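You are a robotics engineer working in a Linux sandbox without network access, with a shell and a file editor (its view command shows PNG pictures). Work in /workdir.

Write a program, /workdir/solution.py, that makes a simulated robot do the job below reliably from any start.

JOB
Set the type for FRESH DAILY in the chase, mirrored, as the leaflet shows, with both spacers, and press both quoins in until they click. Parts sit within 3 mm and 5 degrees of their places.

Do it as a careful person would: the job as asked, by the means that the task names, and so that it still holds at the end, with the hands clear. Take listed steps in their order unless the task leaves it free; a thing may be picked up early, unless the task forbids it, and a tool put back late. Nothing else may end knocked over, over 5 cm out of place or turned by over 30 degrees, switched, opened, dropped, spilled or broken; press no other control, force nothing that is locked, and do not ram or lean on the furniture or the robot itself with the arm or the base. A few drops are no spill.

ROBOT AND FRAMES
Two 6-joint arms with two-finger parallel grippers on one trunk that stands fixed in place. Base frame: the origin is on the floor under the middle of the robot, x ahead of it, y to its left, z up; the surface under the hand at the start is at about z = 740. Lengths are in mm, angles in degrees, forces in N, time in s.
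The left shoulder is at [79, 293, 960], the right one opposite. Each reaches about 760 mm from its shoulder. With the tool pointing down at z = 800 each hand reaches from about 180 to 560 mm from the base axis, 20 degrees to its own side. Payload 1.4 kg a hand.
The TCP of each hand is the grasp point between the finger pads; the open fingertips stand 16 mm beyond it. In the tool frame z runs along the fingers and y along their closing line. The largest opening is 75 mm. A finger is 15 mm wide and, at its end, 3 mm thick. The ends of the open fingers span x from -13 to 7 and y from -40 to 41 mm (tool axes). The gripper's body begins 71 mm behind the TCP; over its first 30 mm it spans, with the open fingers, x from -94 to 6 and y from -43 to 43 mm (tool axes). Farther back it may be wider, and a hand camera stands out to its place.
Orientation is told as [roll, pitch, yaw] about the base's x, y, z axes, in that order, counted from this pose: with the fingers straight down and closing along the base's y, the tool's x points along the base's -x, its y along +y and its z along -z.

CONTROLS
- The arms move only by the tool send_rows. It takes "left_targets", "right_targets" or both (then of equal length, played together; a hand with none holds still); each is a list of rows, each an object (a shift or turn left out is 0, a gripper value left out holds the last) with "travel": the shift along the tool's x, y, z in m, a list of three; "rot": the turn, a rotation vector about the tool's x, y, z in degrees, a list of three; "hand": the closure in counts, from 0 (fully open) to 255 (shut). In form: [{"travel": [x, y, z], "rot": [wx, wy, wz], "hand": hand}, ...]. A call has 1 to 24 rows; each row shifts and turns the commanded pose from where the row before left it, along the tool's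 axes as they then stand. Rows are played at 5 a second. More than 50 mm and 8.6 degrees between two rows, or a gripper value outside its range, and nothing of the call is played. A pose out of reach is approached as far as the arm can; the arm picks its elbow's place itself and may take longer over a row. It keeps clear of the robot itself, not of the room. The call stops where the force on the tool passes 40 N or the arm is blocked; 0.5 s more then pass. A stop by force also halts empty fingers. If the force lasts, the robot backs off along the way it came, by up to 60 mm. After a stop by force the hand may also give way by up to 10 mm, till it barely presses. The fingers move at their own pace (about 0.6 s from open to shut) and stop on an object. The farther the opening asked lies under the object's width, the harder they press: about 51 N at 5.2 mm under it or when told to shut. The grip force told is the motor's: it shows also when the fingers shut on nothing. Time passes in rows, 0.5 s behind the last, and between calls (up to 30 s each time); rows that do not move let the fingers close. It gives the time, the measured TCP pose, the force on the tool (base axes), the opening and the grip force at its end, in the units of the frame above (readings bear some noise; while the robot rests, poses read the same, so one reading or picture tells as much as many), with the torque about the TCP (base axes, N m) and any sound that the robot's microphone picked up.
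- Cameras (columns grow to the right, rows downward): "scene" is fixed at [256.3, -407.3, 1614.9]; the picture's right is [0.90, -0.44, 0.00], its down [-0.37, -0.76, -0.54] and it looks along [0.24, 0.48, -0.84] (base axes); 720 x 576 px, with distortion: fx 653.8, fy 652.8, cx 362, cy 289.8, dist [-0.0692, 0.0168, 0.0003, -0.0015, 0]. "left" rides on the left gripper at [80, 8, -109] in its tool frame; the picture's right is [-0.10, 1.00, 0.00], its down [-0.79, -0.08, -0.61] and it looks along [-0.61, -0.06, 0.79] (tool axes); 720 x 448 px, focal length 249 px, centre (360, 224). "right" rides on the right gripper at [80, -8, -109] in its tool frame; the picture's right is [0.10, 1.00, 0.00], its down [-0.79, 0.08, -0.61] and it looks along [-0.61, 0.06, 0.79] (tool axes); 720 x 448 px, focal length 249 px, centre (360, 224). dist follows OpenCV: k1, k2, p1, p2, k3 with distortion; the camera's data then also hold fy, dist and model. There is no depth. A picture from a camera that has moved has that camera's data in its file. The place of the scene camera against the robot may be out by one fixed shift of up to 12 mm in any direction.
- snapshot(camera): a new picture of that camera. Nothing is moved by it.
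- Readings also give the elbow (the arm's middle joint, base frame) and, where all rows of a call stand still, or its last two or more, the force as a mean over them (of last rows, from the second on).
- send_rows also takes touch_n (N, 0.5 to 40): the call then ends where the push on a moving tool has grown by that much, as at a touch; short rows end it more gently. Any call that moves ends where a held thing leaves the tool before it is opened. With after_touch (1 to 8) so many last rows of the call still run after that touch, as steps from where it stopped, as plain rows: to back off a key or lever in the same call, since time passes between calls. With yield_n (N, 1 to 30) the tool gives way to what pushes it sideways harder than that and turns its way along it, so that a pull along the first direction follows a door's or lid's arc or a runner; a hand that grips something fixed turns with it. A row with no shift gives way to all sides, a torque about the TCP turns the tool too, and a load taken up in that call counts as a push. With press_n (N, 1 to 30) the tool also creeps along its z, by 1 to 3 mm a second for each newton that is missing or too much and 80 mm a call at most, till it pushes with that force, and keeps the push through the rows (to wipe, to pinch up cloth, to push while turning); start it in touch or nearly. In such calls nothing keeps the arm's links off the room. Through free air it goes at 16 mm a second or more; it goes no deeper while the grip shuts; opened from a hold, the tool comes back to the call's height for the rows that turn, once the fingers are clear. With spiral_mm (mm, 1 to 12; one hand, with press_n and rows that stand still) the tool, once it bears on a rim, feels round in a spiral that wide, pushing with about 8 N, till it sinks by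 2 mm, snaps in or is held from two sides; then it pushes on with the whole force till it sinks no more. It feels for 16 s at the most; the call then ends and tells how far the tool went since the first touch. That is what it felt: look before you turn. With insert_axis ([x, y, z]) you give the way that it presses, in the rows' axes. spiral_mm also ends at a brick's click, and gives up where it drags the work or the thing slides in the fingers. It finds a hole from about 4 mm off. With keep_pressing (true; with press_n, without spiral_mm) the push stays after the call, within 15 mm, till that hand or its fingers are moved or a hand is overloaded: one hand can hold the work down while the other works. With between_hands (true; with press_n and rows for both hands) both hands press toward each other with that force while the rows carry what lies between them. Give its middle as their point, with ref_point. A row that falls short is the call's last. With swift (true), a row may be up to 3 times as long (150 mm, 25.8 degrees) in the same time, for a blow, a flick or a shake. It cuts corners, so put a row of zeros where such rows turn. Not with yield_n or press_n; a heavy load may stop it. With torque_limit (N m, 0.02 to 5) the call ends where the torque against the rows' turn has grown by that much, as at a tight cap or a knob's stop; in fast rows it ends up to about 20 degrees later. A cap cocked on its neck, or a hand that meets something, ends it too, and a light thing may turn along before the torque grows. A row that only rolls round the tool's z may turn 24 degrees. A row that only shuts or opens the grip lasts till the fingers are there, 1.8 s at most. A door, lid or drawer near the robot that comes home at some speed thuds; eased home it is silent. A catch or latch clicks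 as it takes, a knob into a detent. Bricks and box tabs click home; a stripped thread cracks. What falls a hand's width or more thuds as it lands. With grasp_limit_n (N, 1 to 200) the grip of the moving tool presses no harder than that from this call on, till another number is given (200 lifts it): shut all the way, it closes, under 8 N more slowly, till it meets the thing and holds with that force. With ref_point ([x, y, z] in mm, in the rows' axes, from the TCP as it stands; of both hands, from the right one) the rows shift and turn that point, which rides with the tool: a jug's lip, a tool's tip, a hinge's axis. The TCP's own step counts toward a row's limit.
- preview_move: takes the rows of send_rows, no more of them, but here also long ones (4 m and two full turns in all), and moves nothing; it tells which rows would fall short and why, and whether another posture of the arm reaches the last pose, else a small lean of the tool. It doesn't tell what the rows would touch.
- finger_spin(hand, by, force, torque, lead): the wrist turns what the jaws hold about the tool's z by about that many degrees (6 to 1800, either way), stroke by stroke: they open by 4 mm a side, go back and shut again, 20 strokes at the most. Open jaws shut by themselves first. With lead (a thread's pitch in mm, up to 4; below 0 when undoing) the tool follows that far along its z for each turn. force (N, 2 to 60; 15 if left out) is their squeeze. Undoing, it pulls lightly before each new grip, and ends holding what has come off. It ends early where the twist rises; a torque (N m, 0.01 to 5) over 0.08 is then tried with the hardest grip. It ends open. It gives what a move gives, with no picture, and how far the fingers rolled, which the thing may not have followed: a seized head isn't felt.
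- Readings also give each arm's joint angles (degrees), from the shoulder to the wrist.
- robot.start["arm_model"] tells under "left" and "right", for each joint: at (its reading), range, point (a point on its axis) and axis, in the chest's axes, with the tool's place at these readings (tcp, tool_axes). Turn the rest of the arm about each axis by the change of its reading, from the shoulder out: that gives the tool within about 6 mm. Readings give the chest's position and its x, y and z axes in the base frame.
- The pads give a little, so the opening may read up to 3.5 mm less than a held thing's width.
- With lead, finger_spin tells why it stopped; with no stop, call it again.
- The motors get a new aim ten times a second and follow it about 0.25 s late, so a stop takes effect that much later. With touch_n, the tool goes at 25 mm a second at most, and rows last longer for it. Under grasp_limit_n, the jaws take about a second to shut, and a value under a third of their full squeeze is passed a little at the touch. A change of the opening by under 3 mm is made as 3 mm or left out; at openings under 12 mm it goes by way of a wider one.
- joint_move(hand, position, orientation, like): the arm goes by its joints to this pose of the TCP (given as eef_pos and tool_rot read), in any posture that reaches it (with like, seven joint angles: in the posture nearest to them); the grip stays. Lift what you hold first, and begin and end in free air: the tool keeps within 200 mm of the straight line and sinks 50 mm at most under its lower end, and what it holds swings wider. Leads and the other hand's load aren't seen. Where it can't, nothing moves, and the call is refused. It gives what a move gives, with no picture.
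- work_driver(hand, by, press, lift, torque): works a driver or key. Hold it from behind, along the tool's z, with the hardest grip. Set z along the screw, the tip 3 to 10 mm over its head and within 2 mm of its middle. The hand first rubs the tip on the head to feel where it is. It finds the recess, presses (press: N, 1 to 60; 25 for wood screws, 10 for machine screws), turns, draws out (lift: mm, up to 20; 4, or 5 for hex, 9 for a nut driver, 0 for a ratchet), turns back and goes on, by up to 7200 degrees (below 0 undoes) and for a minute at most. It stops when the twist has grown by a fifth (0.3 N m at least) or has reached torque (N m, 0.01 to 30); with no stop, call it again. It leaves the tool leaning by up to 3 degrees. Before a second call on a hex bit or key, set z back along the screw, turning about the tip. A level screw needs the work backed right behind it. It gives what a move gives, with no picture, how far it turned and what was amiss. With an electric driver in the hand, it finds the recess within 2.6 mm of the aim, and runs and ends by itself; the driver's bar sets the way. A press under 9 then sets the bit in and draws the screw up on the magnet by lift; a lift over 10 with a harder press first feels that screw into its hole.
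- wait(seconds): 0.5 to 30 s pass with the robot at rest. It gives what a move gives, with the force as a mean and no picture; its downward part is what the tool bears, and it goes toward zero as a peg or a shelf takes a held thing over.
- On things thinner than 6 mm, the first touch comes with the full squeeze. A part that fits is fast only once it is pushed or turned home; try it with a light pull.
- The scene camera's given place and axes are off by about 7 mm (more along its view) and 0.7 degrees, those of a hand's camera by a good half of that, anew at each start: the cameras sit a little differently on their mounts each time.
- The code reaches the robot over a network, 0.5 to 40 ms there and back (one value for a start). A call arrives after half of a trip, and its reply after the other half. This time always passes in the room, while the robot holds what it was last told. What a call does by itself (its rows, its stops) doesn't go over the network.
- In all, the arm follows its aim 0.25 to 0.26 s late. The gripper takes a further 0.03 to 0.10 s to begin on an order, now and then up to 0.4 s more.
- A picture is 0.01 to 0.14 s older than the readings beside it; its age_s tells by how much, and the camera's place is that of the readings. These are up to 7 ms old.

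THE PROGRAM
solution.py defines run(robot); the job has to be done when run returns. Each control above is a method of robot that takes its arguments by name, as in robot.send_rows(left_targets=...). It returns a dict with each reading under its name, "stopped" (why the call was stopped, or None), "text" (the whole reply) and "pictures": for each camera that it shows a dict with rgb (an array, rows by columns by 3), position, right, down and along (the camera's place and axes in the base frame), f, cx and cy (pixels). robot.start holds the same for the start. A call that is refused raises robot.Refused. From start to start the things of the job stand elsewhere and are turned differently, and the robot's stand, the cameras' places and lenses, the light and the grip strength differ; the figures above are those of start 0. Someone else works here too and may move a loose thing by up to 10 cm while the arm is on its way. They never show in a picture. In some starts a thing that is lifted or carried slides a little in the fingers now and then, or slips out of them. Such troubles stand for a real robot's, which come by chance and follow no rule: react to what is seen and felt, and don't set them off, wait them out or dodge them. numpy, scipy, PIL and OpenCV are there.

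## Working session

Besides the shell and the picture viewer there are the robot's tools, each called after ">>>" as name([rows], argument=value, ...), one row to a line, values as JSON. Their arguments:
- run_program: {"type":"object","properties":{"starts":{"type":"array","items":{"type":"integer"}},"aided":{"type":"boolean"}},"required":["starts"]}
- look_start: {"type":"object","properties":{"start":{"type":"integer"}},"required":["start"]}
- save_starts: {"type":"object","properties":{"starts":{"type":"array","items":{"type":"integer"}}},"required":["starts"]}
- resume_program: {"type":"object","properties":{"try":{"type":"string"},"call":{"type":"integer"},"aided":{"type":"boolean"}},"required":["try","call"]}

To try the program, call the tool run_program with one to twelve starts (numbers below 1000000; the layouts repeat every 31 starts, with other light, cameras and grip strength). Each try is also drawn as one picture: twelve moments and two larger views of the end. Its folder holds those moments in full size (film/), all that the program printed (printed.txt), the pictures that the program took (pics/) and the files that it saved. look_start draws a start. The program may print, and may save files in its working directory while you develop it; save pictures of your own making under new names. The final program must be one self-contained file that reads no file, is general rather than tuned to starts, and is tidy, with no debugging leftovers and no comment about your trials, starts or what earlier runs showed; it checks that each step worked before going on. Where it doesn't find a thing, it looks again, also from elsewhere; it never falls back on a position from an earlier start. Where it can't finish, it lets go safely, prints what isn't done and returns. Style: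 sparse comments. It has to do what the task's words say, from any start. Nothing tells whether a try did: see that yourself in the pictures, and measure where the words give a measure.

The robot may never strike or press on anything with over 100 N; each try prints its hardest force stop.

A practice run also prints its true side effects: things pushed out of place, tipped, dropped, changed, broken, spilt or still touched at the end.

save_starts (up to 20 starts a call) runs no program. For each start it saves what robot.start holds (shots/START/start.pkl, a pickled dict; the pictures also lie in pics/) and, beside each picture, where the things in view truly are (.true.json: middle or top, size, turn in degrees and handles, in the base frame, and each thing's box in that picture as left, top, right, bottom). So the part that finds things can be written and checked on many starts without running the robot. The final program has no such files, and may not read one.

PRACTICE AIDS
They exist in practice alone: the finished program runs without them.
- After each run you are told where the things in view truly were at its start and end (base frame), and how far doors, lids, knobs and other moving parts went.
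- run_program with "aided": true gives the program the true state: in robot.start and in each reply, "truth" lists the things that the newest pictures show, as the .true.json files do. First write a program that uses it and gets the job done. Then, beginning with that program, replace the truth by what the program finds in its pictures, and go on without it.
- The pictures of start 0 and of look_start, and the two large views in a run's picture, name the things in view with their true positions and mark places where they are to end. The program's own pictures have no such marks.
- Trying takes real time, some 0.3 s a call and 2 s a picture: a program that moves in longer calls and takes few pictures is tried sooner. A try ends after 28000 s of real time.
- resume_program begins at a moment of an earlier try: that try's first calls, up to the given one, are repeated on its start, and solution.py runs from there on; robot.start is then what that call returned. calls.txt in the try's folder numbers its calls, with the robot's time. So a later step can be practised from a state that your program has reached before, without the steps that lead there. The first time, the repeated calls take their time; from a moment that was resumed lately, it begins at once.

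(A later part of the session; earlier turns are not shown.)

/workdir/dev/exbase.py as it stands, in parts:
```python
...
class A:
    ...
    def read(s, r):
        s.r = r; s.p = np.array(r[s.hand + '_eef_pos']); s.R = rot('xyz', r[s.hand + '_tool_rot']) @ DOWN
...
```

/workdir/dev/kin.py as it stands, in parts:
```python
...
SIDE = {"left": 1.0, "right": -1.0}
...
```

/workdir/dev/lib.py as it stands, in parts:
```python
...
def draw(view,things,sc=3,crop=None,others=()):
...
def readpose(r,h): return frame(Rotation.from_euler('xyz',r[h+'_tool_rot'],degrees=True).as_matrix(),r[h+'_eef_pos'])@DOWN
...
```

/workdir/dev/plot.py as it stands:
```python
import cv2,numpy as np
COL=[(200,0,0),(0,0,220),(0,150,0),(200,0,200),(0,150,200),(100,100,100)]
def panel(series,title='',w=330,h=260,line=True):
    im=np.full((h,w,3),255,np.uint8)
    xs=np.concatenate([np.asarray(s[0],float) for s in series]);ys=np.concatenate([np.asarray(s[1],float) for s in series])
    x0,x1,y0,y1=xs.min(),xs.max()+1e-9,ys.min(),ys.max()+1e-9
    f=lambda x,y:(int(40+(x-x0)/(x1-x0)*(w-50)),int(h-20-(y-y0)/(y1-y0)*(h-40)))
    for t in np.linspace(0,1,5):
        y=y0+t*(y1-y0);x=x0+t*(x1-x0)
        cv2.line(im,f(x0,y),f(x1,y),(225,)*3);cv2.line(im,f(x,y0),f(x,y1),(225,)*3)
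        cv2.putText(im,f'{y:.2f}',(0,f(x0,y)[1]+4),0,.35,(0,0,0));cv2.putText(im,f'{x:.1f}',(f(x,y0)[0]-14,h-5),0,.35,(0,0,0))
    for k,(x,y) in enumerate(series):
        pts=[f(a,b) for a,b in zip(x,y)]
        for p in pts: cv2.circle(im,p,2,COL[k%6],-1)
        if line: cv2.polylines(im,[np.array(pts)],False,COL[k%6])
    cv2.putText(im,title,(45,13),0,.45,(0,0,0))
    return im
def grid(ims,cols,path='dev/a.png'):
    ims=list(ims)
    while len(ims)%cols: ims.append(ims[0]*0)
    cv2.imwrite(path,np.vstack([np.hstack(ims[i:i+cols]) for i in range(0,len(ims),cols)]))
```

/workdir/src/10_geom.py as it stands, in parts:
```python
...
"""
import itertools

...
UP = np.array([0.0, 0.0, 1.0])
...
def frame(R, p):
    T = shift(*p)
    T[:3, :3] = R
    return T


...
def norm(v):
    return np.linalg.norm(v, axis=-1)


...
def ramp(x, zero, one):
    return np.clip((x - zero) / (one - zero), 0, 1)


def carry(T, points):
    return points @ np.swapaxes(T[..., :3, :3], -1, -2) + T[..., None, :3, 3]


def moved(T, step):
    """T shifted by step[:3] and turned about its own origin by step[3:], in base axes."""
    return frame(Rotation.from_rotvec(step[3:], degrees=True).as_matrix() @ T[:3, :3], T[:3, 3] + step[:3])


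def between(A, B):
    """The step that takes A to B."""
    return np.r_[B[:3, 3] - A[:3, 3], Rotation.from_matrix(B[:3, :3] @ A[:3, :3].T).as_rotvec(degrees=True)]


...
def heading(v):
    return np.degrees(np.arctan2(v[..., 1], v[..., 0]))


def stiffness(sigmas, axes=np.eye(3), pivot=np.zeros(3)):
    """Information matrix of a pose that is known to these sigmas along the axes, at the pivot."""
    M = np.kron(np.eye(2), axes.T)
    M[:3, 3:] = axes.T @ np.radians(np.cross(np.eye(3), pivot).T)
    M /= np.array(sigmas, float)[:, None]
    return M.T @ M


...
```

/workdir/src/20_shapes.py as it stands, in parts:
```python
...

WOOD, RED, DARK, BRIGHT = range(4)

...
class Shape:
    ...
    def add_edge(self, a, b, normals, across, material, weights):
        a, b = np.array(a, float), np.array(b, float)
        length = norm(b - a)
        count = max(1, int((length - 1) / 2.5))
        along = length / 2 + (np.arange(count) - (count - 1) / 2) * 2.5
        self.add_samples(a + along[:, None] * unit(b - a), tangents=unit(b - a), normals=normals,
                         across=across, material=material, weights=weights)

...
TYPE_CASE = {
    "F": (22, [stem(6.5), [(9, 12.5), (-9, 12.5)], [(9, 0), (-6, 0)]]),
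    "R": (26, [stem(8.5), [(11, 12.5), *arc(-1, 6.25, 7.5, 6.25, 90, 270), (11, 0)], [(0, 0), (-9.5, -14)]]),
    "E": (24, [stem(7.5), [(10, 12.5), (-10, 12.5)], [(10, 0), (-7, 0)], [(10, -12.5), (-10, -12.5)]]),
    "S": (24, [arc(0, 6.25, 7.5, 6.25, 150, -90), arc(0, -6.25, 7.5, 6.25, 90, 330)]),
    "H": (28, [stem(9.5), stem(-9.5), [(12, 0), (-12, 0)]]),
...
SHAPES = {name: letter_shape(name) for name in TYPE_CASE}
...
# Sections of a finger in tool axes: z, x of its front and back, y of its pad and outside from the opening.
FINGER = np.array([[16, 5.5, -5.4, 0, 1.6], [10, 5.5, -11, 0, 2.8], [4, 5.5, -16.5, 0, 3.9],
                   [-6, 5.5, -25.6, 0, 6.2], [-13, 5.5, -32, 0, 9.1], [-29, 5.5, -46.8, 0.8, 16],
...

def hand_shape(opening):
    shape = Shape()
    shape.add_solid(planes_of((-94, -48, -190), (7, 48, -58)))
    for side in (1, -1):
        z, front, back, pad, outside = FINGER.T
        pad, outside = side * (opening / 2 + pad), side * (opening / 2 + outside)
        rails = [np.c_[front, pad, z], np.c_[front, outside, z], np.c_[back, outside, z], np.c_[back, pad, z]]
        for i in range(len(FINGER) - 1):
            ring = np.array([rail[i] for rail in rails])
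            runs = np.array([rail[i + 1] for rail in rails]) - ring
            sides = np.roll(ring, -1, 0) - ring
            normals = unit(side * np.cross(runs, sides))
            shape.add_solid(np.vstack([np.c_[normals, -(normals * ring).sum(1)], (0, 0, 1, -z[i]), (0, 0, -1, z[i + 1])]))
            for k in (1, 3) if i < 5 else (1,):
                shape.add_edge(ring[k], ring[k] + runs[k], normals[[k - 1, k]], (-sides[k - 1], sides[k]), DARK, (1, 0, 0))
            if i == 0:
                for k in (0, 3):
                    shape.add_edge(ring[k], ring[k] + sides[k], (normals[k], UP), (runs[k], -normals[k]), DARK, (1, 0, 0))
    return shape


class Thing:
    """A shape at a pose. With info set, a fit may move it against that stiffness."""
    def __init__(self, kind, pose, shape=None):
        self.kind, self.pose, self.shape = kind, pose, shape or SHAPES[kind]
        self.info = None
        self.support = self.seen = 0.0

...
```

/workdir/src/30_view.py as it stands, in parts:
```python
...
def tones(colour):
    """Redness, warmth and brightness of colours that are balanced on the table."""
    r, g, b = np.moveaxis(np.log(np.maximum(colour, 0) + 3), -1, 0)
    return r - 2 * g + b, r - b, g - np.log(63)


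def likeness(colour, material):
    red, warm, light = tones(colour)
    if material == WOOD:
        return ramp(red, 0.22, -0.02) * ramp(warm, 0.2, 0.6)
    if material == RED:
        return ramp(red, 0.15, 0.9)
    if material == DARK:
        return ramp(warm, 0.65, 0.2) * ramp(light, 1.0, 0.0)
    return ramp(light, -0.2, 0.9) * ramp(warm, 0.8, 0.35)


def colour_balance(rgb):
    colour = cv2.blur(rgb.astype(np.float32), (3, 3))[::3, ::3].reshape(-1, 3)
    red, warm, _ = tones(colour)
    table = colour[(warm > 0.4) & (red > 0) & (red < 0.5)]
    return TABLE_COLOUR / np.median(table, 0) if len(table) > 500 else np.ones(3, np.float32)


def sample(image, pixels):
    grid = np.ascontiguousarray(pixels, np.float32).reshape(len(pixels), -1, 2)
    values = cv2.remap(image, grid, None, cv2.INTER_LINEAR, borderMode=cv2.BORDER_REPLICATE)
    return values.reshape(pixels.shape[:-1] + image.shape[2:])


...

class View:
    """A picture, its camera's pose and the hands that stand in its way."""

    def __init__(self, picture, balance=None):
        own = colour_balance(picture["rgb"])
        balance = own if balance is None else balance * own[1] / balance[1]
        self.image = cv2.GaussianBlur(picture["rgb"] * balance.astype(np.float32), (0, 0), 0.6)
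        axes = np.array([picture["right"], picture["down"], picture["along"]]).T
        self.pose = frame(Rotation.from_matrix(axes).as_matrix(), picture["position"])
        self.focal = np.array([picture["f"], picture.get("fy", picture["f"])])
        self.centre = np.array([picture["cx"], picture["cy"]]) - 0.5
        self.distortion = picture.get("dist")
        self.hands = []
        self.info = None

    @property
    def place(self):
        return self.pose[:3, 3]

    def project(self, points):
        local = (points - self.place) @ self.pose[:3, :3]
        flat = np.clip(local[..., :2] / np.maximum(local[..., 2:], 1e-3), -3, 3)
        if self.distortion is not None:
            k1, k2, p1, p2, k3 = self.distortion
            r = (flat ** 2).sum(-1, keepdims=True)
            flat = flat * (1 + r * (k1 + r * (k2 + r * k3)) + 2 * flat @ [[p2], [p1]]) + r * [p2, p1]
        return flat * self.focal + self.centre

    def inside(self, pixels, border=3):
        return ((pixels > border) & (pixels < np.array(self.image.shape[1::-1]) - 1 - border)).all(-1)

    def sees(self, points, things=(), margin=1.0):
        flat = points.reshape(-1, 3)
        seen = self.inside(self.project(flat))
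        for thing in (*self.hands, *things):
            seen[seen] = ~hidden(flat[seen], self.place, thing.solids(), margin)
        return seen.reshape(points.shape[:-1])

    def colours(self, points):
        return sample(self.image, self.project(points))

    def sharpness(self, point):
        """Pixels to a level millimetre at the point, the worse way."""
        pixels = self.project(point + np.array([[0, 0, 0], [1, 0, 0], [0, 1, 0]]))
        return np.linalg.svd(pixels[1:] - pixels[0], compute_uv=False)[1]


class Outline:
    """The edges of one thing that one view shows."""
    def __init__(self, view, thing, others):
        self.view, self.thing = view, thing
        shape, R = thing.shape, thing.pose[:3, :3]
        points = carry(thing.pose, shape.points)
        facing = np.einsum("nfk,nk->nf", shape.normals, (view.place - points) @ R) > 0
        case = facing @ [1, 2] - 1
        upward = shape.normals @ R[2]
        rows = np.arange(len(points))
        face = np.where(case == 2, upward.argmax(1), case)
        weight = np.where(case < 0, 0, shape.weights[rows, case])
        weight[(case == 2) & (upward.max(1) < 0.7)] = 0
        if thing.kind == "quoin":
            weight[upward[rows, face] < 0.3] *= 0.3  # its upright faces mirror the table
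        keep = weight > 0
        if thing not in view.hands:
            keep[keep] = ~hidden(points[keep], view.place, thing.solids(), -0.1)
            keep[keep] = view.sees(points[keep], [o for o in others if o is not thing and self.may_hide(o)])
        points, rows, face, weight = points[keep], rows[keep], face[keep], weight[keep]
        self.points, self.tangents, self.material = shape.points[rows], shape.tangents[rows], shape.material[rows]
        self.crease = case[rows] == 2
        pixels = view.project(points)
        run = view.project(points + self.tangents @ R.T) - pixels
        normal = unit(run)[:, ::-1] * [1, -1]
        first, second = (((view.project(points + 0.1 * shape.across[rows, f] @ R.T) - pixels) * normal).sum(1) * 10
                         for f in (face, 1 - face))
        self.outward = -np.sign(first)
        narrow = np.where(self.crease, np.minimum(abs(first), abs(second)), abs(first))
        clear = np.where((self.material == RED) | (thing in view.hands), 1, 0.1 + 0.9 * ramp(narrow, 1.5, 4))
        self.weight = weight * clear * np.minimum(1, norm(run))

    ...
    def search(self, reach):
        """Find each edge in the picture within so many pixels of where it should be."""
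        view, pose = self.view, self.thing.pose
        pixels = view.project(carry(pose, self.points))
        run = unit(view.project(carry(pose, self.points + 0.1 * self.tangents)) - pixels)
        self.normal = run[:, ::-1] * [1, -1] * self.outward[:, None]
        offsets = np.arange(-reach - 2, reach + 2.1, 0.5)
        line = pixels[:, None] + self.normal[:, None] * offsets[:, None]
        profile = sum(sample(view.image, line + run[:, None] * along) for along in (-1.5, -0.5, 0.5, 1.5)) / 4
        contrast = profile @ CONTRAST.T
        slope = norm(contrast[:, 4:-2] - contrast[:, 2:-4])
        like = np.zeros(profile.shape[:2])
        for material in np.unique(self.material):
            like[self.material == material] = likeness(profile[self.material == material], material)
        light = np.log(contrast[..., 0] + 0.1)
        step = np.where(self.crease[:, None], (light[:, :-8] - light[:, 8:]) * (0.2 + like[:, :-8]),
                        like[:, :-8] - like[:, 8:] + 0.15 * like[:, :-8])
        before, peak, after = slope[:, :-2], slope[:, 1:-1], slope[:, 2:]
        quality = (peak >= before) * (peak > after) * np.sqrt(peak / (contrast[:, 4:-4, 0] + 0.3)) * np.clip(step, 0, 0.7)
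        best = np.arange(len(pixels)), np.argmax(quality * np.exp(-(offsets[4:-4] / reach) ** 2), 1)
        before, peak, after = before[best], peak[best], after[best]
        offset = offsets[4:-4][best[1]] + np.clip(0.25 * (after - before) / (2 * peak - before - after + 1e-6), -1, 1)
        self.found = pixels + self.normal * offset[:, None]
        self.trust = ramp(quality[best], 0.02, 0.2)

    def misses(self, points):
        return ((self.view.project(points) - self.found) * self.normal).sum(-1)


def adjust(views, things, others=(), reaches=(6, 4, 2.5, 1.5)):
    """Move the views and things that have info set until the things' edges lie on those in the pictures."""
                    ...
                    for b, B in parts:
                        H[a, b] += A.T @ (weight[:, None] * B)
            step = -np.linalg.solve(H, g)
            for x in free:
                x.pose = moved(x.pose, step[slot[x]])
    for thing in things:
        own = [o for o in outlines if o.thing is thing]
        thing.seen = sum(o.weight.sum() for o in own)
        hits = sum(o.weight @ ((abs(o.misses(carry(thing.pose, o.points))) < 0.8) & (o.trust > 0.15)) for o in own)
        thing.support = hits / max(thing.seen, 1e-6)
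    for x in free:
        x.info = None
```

View /workdir/dev/a.png

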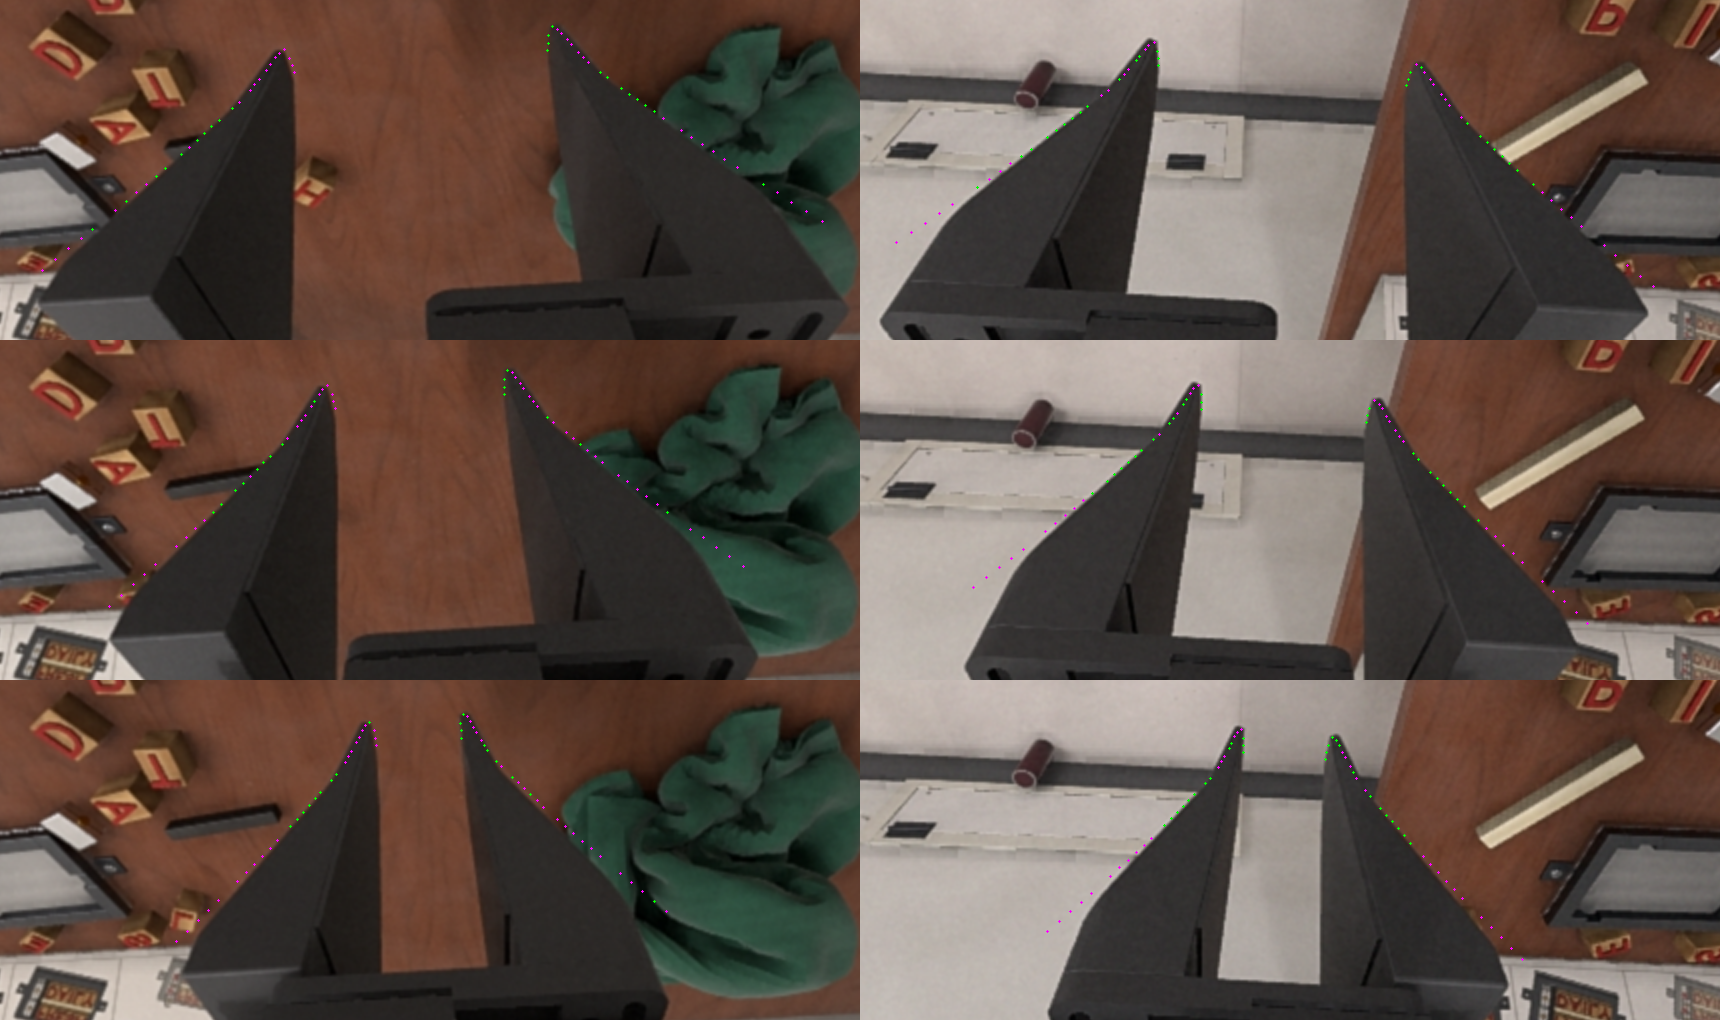

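```bash
cd /workdir; python3 - <<'E'
s=open('src/20_shapes.py').read()
s=s.replace("""            for k in (1, 3) if i < 5 else (1,):
                shape.add_edge(ring[k], ring[k] + runs[k], normals[[k - 1, k]], (-sides[k - 1], sides[k]), DARK, (1, 0, 0))""","""            for k in (1, 3) if i < 6 else ():
                shape.add_edge(ring[k], ring[k] + runs[k], normals[[k - 1, k]], (-sides[k - 1], sides[k]), DARK, (1, 1, 0))""")
open('src/20_shapes.py','w').write(s)
E
cat > dev/fingerba.py <<'E'
from lib import *
import lib
from scipy.optimize import least_squares
from scipy.sparse import lil_matrix
cams=[]
for s in range(31):
  d=pickle.load(open(f'shots/{s}/start.pkl','rb'))
  for h in SIDE:
    v=View(d['pictures'][h]);v.pose=inv(readpose(d,h))@v.pose;cams.append((v.pose,[(v,75.)]))
log=pickle.load(open('runs/008_start0/log.pkl','rb'))
for h in SIDE:
    L=[l for l in log if 'thing' not in l and h in l['pictures']];vs=[]
    for l,w in zip(L[:3],(75,50,25)):
        v=View(l['pictures'][h]);v.pose=inv(readpose(l['read'],h))@v.pose;vs.append((v,w))
    cams.append((v.pose,vs))
del log
def fit(m0,vs):
    v,w=vs[0];v.pose=m0
    hand=Thing('hand',np.eye(4),hand_shape(w));v.hands=[hand];v.info=stiffness([3,3,3,.3,.3,.3])
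    adjust([v],[hand],reaches=(14,10,6,4,2.5,1.5))
    for u,_ in vs: u.pose=v.pose
    return np.r_[between(m0,v.pose),hand.support]
out=np.array([fit(m,vs) for m,vs in cams]);print(out[::2].mean(0),out[1::2].mean(0),out.std(0))
F=lib.FINGER;F0=F.copy()
idx=[(i,4) for i in range(7)]+[(i,3) for i in range(2,7)]+[(i,2) for i in range(0,7)]+[(i,1) for i in range(3,7)]
sig=np.array([3]*7+[.15,.2,.3,1,1]+[.3,.3,.3,.3,.5,1,3]+[.3]*4)
for it in range(6):
    N=len(idx);H=np.diag(1/sig**2);g=np.array([F[i]-F0[i] for i in idx])/sig**2;back=[]
    for m0,vs in cams:
        A=[];B=[];r=[]
        for v,w in vs:
            hand=Thing('hand',np.eye(4),hand_shape(w));v.hands=[hand];o=Outline(v,hand,[]);o.search(4 if it<2 else 2)
            P=o.points;miss,*nd=o.misses(P+.01*np.eye(4,3,-1)[:,None]);sl=(nd-miss).T*100
            wt=np.sqrt(o.weight*o.trust/(1+(miss/(2 if it<2 else .6))**2)**2)*(6 if len(vs)>1 else 2)
            a=-np.c_[sl,np.radians(np.cross(P-v.place,sl))];b=np.zeros((len(P),N))
            z=-F[:,0];isout=abs(abs(P[:,1])-w/2-np.interp(-P[:,2],z,F[:,4]))<.01;isback=(abs(P[:,0]-np.interp(-P[:,2],z,F[:,2]))<.01)
            for n,(i,c) in enumerate(idx):
                hat=np.interp(-P[:,2],z,np.eye(len(F))[i])
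                b[:,n]=hat*{4:isout*np.sign(P[:,1])*sl[:,1],3:isback*np.sign(P[:,1])*sl[:,1],2:isback*sl[:,0],1:isout*sl[:,0]}[c]
            A.append(a*wt[:,None]);B.append(b*wt[:,None]);r.append(miss*wt)
        A,B,r=np.vstack(A),np.vstack(B),np.concatenate(r);I=stiffness([2.3]*3+[.22]*3)
        Hi=inv(A.T@A+I);gi=A.T@r+I@between(m0,v.pose)
        H+=B.T@B-B.T@A@Hi@A.T@B;g+=B.T@r-B.T@A@Hi@gi;back.append((Hi,gi,A.T@B))
    st=-np.linalg.solve(H,g)
    for n,i in enumerate(idx): F[i]+=st[n]
    for (m0,vs),(Hi,gi,AB) in zip(cams,back):
        p=moved(vs[0][0].pose,-Hi@(gi+AB@st))
        for v,_ in vs: v.pose=p
    out=np.array([between(m,vs[0][0].pose) for m,vs in cams])
print(out[::2].mean(0),out[1::2].mean(0),out.std(0));print(F);print(out[-2:])
out=np.array([fit(m,vs) for m,vs in cams]);print(out[::2].mean(0),out[1::2].mean(0),out.std(0),out[:,6].min());print(out[-2:])
ims=[]
for m,vs in cams[-2:]:
    for v,w in vs:
        hand=Thing('hand',np.eye(4),hand_shape(w));v.hands=[hand];ims.append(draw(v,[hand],2,(150,170,580,340)))
grid([ims[i] for i in (0,3,2,5)],2)
E
python3 dev/fingerba.py
```

```text
[-1.19  0.84  3.64 -0.02  0.01 -0.03  0.4 ] [-1.33  0.44  3.75 -0.01  0.01  0.    0.4 ] [3.19 2.02 2.51 0.06 0.05 0.06 0.05]
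[-0.7   0.79  0.9  -0.05  0.03 -0.02] [-0.67  0.23  0.27 -0.04 -0.   -0.07] [3.64 2.08 3.86 0.23 0.16 0.17]
[[ 16.     5.5   -5.47   0.     2.69]
 [ 10.     5.5  -10.75   0.     3.78]
 [  4.     5.5  -16.52  -0.01   4.88]
 [ -6.     5.57 -25.37   0.5    6.52]
 [-13.     6.23 -31.36   0.89   7.59]
 [-29.     5.95 -45.64   1.84  14.68]
 [-44.     5.92 -60.15   2.98  20.99]
 [-58.     5.5  -94.     2.7   31.  ]]
[[-4.48  1.77  2.49 -0.02 -0.01  0.34]
 [ 1.51 -0.66  0.93  0.19 -0.35  0.05]]
[-0.68  0.82  0.93 -0.03  0.02 -0.02  0.88] [-0.66  0.35  0.3  -0.02 -0.01 -0.03  0.88] [3.62 2.05 3.74 0.17 0.08 0.11 0.03] 0.7745098039215687
[[-4.3   1.1   2.41 -0.14 -0.05  0.09  0.87]
 [ 1.07 -1.01  0.6   0.06 -0.1  -0.02  0.91]]
```

View /workdir/dev/a.png

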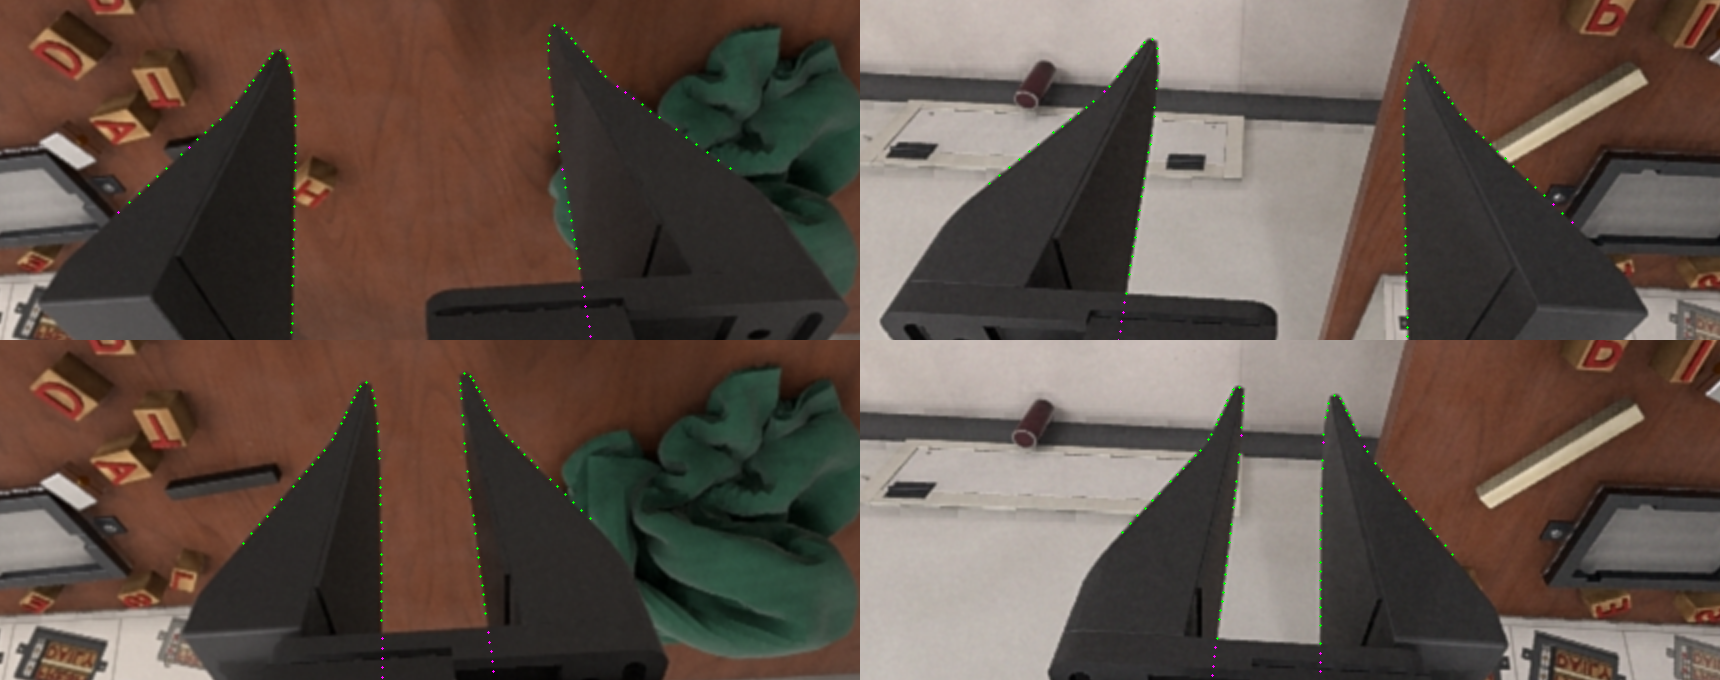

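```bash
cd /workdir; python3 - <<'E'
s=open('src/20_shapes.py').read()
a=s.index("FINGER = ");b=s.index("def hand_shape")
s=s[:a]+'''FINGER = np.array([[16, 5.5, -5.4, 0, 2.7], [4, 5.5, -16.5, 0, 4.9], [-6, 5.6, -25.4, 0.5, 6.5],
                   [-13, 6.2, -31.4, 0.9, 7.6], [-29, 6, -45.6, 1.8, 14.7], [-44, 6, -60.2, 3, 21],
                   [-58, 6, -78, 3.5, 27]])


'''+s[b:]
s=s.replace("for k in (1, 3) if i < 6 else ():","for k in (1, 3)[:5 - i]:")
open('src/20_shapes.py','w').write(s)
E
cat > dev/t.py <<'E'
from lib import *
log=pickle.load(open('runs/008_start0/log.pkl','rb'))
ims=[]
for l in log:
    if 'thing' in l and 'quoin' in l['thing']['name']:
        v=View(list(l['pictures'].values())[0]);u=v.project(np.array(l['thing']['centre'])).astype(int)
        ims.append(cv2.resize(v.image[u[1]-50:u[1]+50,u[0]-50:u[0]+50,::-1].clip(0,255).astype(np.uint8),None,fx=2.6,fy=2.6,interpolation=cv2.INTER_CUBIC));print(l['thing']['yaw'],heading(np.array(l['thing']['centre'])-v.place))
del log
for s in range(31):
  d=pickle.load(open(f'shots/{s}/start.pkl','rb'))
  for h in SIDE:
    tr=json.load(open(f'shots/{s}/pics/000_{h}.true.json'))['things'];v=View(d['pictures'][h])
    for t in tr:
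        if 'quoin' in t['name'] and 'box' in t and len(ims)<24:
            b=t['box'];u=((b[0]+b[2])//2,(b[1]+b[3])//2)
            if 30<u[0]<690 and 30<u[1]<300: ims.append(cv2.resize(v.image[u[1]-30:u[1]+30,u[0]-30:u[0]+30,::-1].clip(0,255).astype(np.uint8),(260,260),interpolation=cv2.INTER_CUBIC))
grid(ims,6)
E
python3 dev/t.py
```

```text
69.0 -2.574735211237951
69.0 45.44277155297815
69.0 92.32781508904117
-72.0 -65.13826326335985
-72.0 -33.393200858655085
-72.0 -1.6870457645220394
```

View /workdir/dev/a.png

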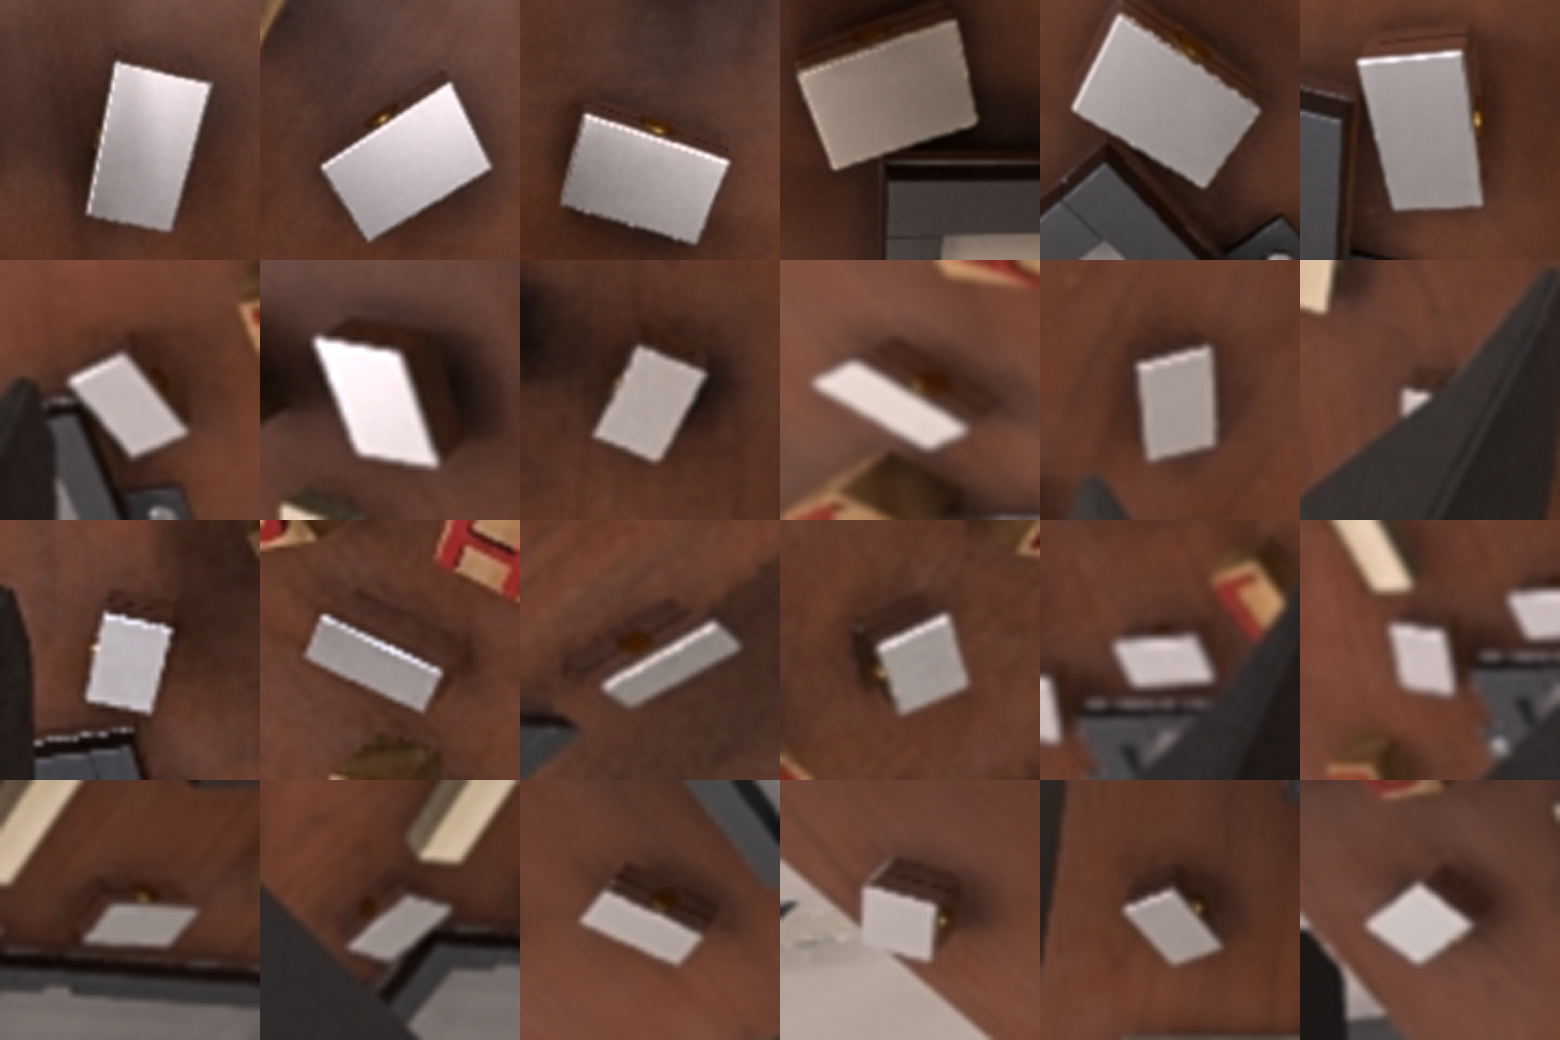

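```bash
cd /workdir; python3 - <<'E'
s=open('src/30_view.py').read()
a=s.index("class View:");b=s.index("    def inside(self")
s=s[:a]+'''class View:
    """A hand camera's picture and pose, and what rides with that hand."""

    def __init__(self, picture, balance=None):
        own = colour_balance(picture["rgb"])
        balance = own if balance is None else balance * own[1] / balance[1]
        self.image = cv2.GaussianBlur(picture["rgb"] * balance.astype(np.float32), (0, 0), 0.6)
        axes = np.array([picture["right"], picture["down"], picture["along"]]).T
        self.pose = frame(Rotation.from_matrix(axes).as_matrix(), picture["position"])
        self.focal = picture["f"]
        self.centre = np.array([picture["cx"], picture["cy"]]) - 0.5
        self.riders = []
        self.info = None

    @property
    def place(self):
        return self.pose[:3, 3]

    @functools.cached_property
    def materials(self):
        tone = tones(self.image)
        return np.array([likeness(tone, material) for material in range(5)], np.float32)

    def project(self, points):
        local = (points - self.place) @ self.pose[:3, :3]
        return np.clip(local[..., :2] / np.maximum(local[..., 2:], 1e-3), -3, 3) * self.focal + self.centre

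    def ground(self, pixels, z):
        """The points at height z that these pixels show."""
        rays = (pixels - self.centre) / self.focal @ self.pose[:3, :2].T + self.pose[:3, 2]
        return self.place + rays * (z - self.place[2]) / np.minimum(rays[..., 2:], -0.05)

'''+s[b:]
s=s.replace("view.hands","view.riders").replace("self.hands","self.riders")
s=s.replace('''def likeness(colour, material):
    red, warm, light = tones(colour)
''','''def likeness(tone, material):
    red, warm, light = tone
    if material == BARE:
        return ramp(abs(red - 0.25), 0.26, 0.12) * ramp(warm, 0.3, 0.5)
''')
s=s.replace("likeness(profile[self.material == material], material)","likeness(tones(profile[self.material == material]), material)")
s=s.replace('''    def colours(self, points):
        return sample(self.image, self.project(points))
''','''    def shows(self, points, material):
        return likeness(tones(sample(self.image, self.project(points))), material)
''')
s=s.replace("hits = sum(o.weight @ ((abs(o.misses(carry(thing.pose, o.points))) < 0.8) & (o.trust > 0.15)) for o in own)","hits = sum(o.weight @ (np.exp(-o.misses(carry(thing.pose, o.points)) ** 2) * (o.trust > 0.15)) for o in own)")
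open('src/30_view.py','w').write(s)
s=open('src/20_shapes.py').read()
s=s.replace("WOOD, RED, DARK, BRIGHT = range(4)","WOOD, RED, DARK, BRIGHT, BARE = range(5)")
s=s.replace("self.support = self.seen = 0.0","self.support = self.seen = self.score = self.clarity = 0.0")
open('src/20_shapes.py','w').write(s)
s=open('src/10_geom.py').read()
s=s.replace("import itertools","import functools\nimport itertools")
open('src/10_geom.py','w').write(s)
E
cat > dev/t.py <<'E'
from lib import *
# average glyphs over many views, from true poses
acc={};res=[];bo=[]
X,Y=np.meshgrid(np.arange(-24,24.01,.125),np.arange(-24,24.01,.125))
def add(v,t):
    sh=v.sharpness(t.place+14*UP)
    P=carry(t.pose,np.stack([-Y,-X,X*0+14],-1).reshape(-1,3)).reshape(*X.shape,3)
    if t.support>.4 and v.sees(P[::48,::48]).all():
        w=sh**6;a=acc.setdefault(t.kind,[0,0,0]);a[0]+=w*sample(v.image,v.project(P));a[1]+=w;a[2]=max(a[2],sh)
def centre_on_red(v,t):
    red=(v.materials[RED]>.7).astype(np.uint8);n,lab,st,ce=cv2.connectedComponentsWithStats(red)
    c=(st[1:,:2]+st[1:,2:4]/2-.5)[st[1:,4]>40]
    if not len(c): return None
    d=c-v.project(t.place+13*UP);return d[norm(d).argmin()]
def do(pic,truth):
    v=View(pic);p0=v.pose
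    ts=[t for t in map(true_thing,truth) if t and t.kind in TYPE_CASE and v.inside(v.project(t.place),20)]
    D=[centre_on_red(v,t) for t in ts];ts=[t for t,d in zip(ts,D) if d is not None and norm(d)<25];D=[d for d in D if d is not None and norm(d)<25]
    for t,d in zip(ts,D):
        t.pose=frame(t.pose[:3,:3],v.ground(v.project(t.place+13*UP)+d,767)-13*UP);t.info=stiffness([5,5,.01,.01,.01,5])
    v.info=stiffness([5,5,5,2,2,2]);adjust([v],ts,reaches=(4,3,2,1.5))
    for t in ts: add(v,t)
for f in ('005_start28','008_start0'):
    for l in pickle.load(open(f'runs/{f}/log.pkl','rb')):
        for k,p in l['pictures'].items():
            if k!='scene': do(p,json.load(open(f'shots/{f.split("start")[1]}/pics/000_scene.true.json'))['things'])
for s in range(31):
  d=pickle.load(open(f'shots/{s}/start.pkl','rb'))
  for h in SIDE: do(d['pictures'][h],json.load(open(f'shots/{s}/pics/000_{h}.true.json'))['things'])
ims=[]
for k in TYPE_CASE:
    a=acc[k];im=(a[0]/a[1]*1.3)[...,::-1].clip(0,255).astype(np.uint8).copy();print(k,round(a[2],2),end='; ')
    for c in cv2.findContours(SHAPES[k].glyph,cv2.RETR_LIST,cv2.CHAIN_APPROX_NONE)[0]:
        for p in c[::6,0]: im[int(round((480-p[0])*.8)),int(round((480-p[1])*.8))]=255
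    ims.append(im[30:-30,50:-50])
grid(ims,6)
E
time python3 dev/t.py
```

```text
F 1.83; R 1.72; E 0.96; S 0.88; H 1.67; D 1.79; A 1.7; I 1.63; L 1.4; Y 1.76; P 1.59; T 1.76; 
real	0m10.404s
user	0m18.681s
sys	0m0.720s
```

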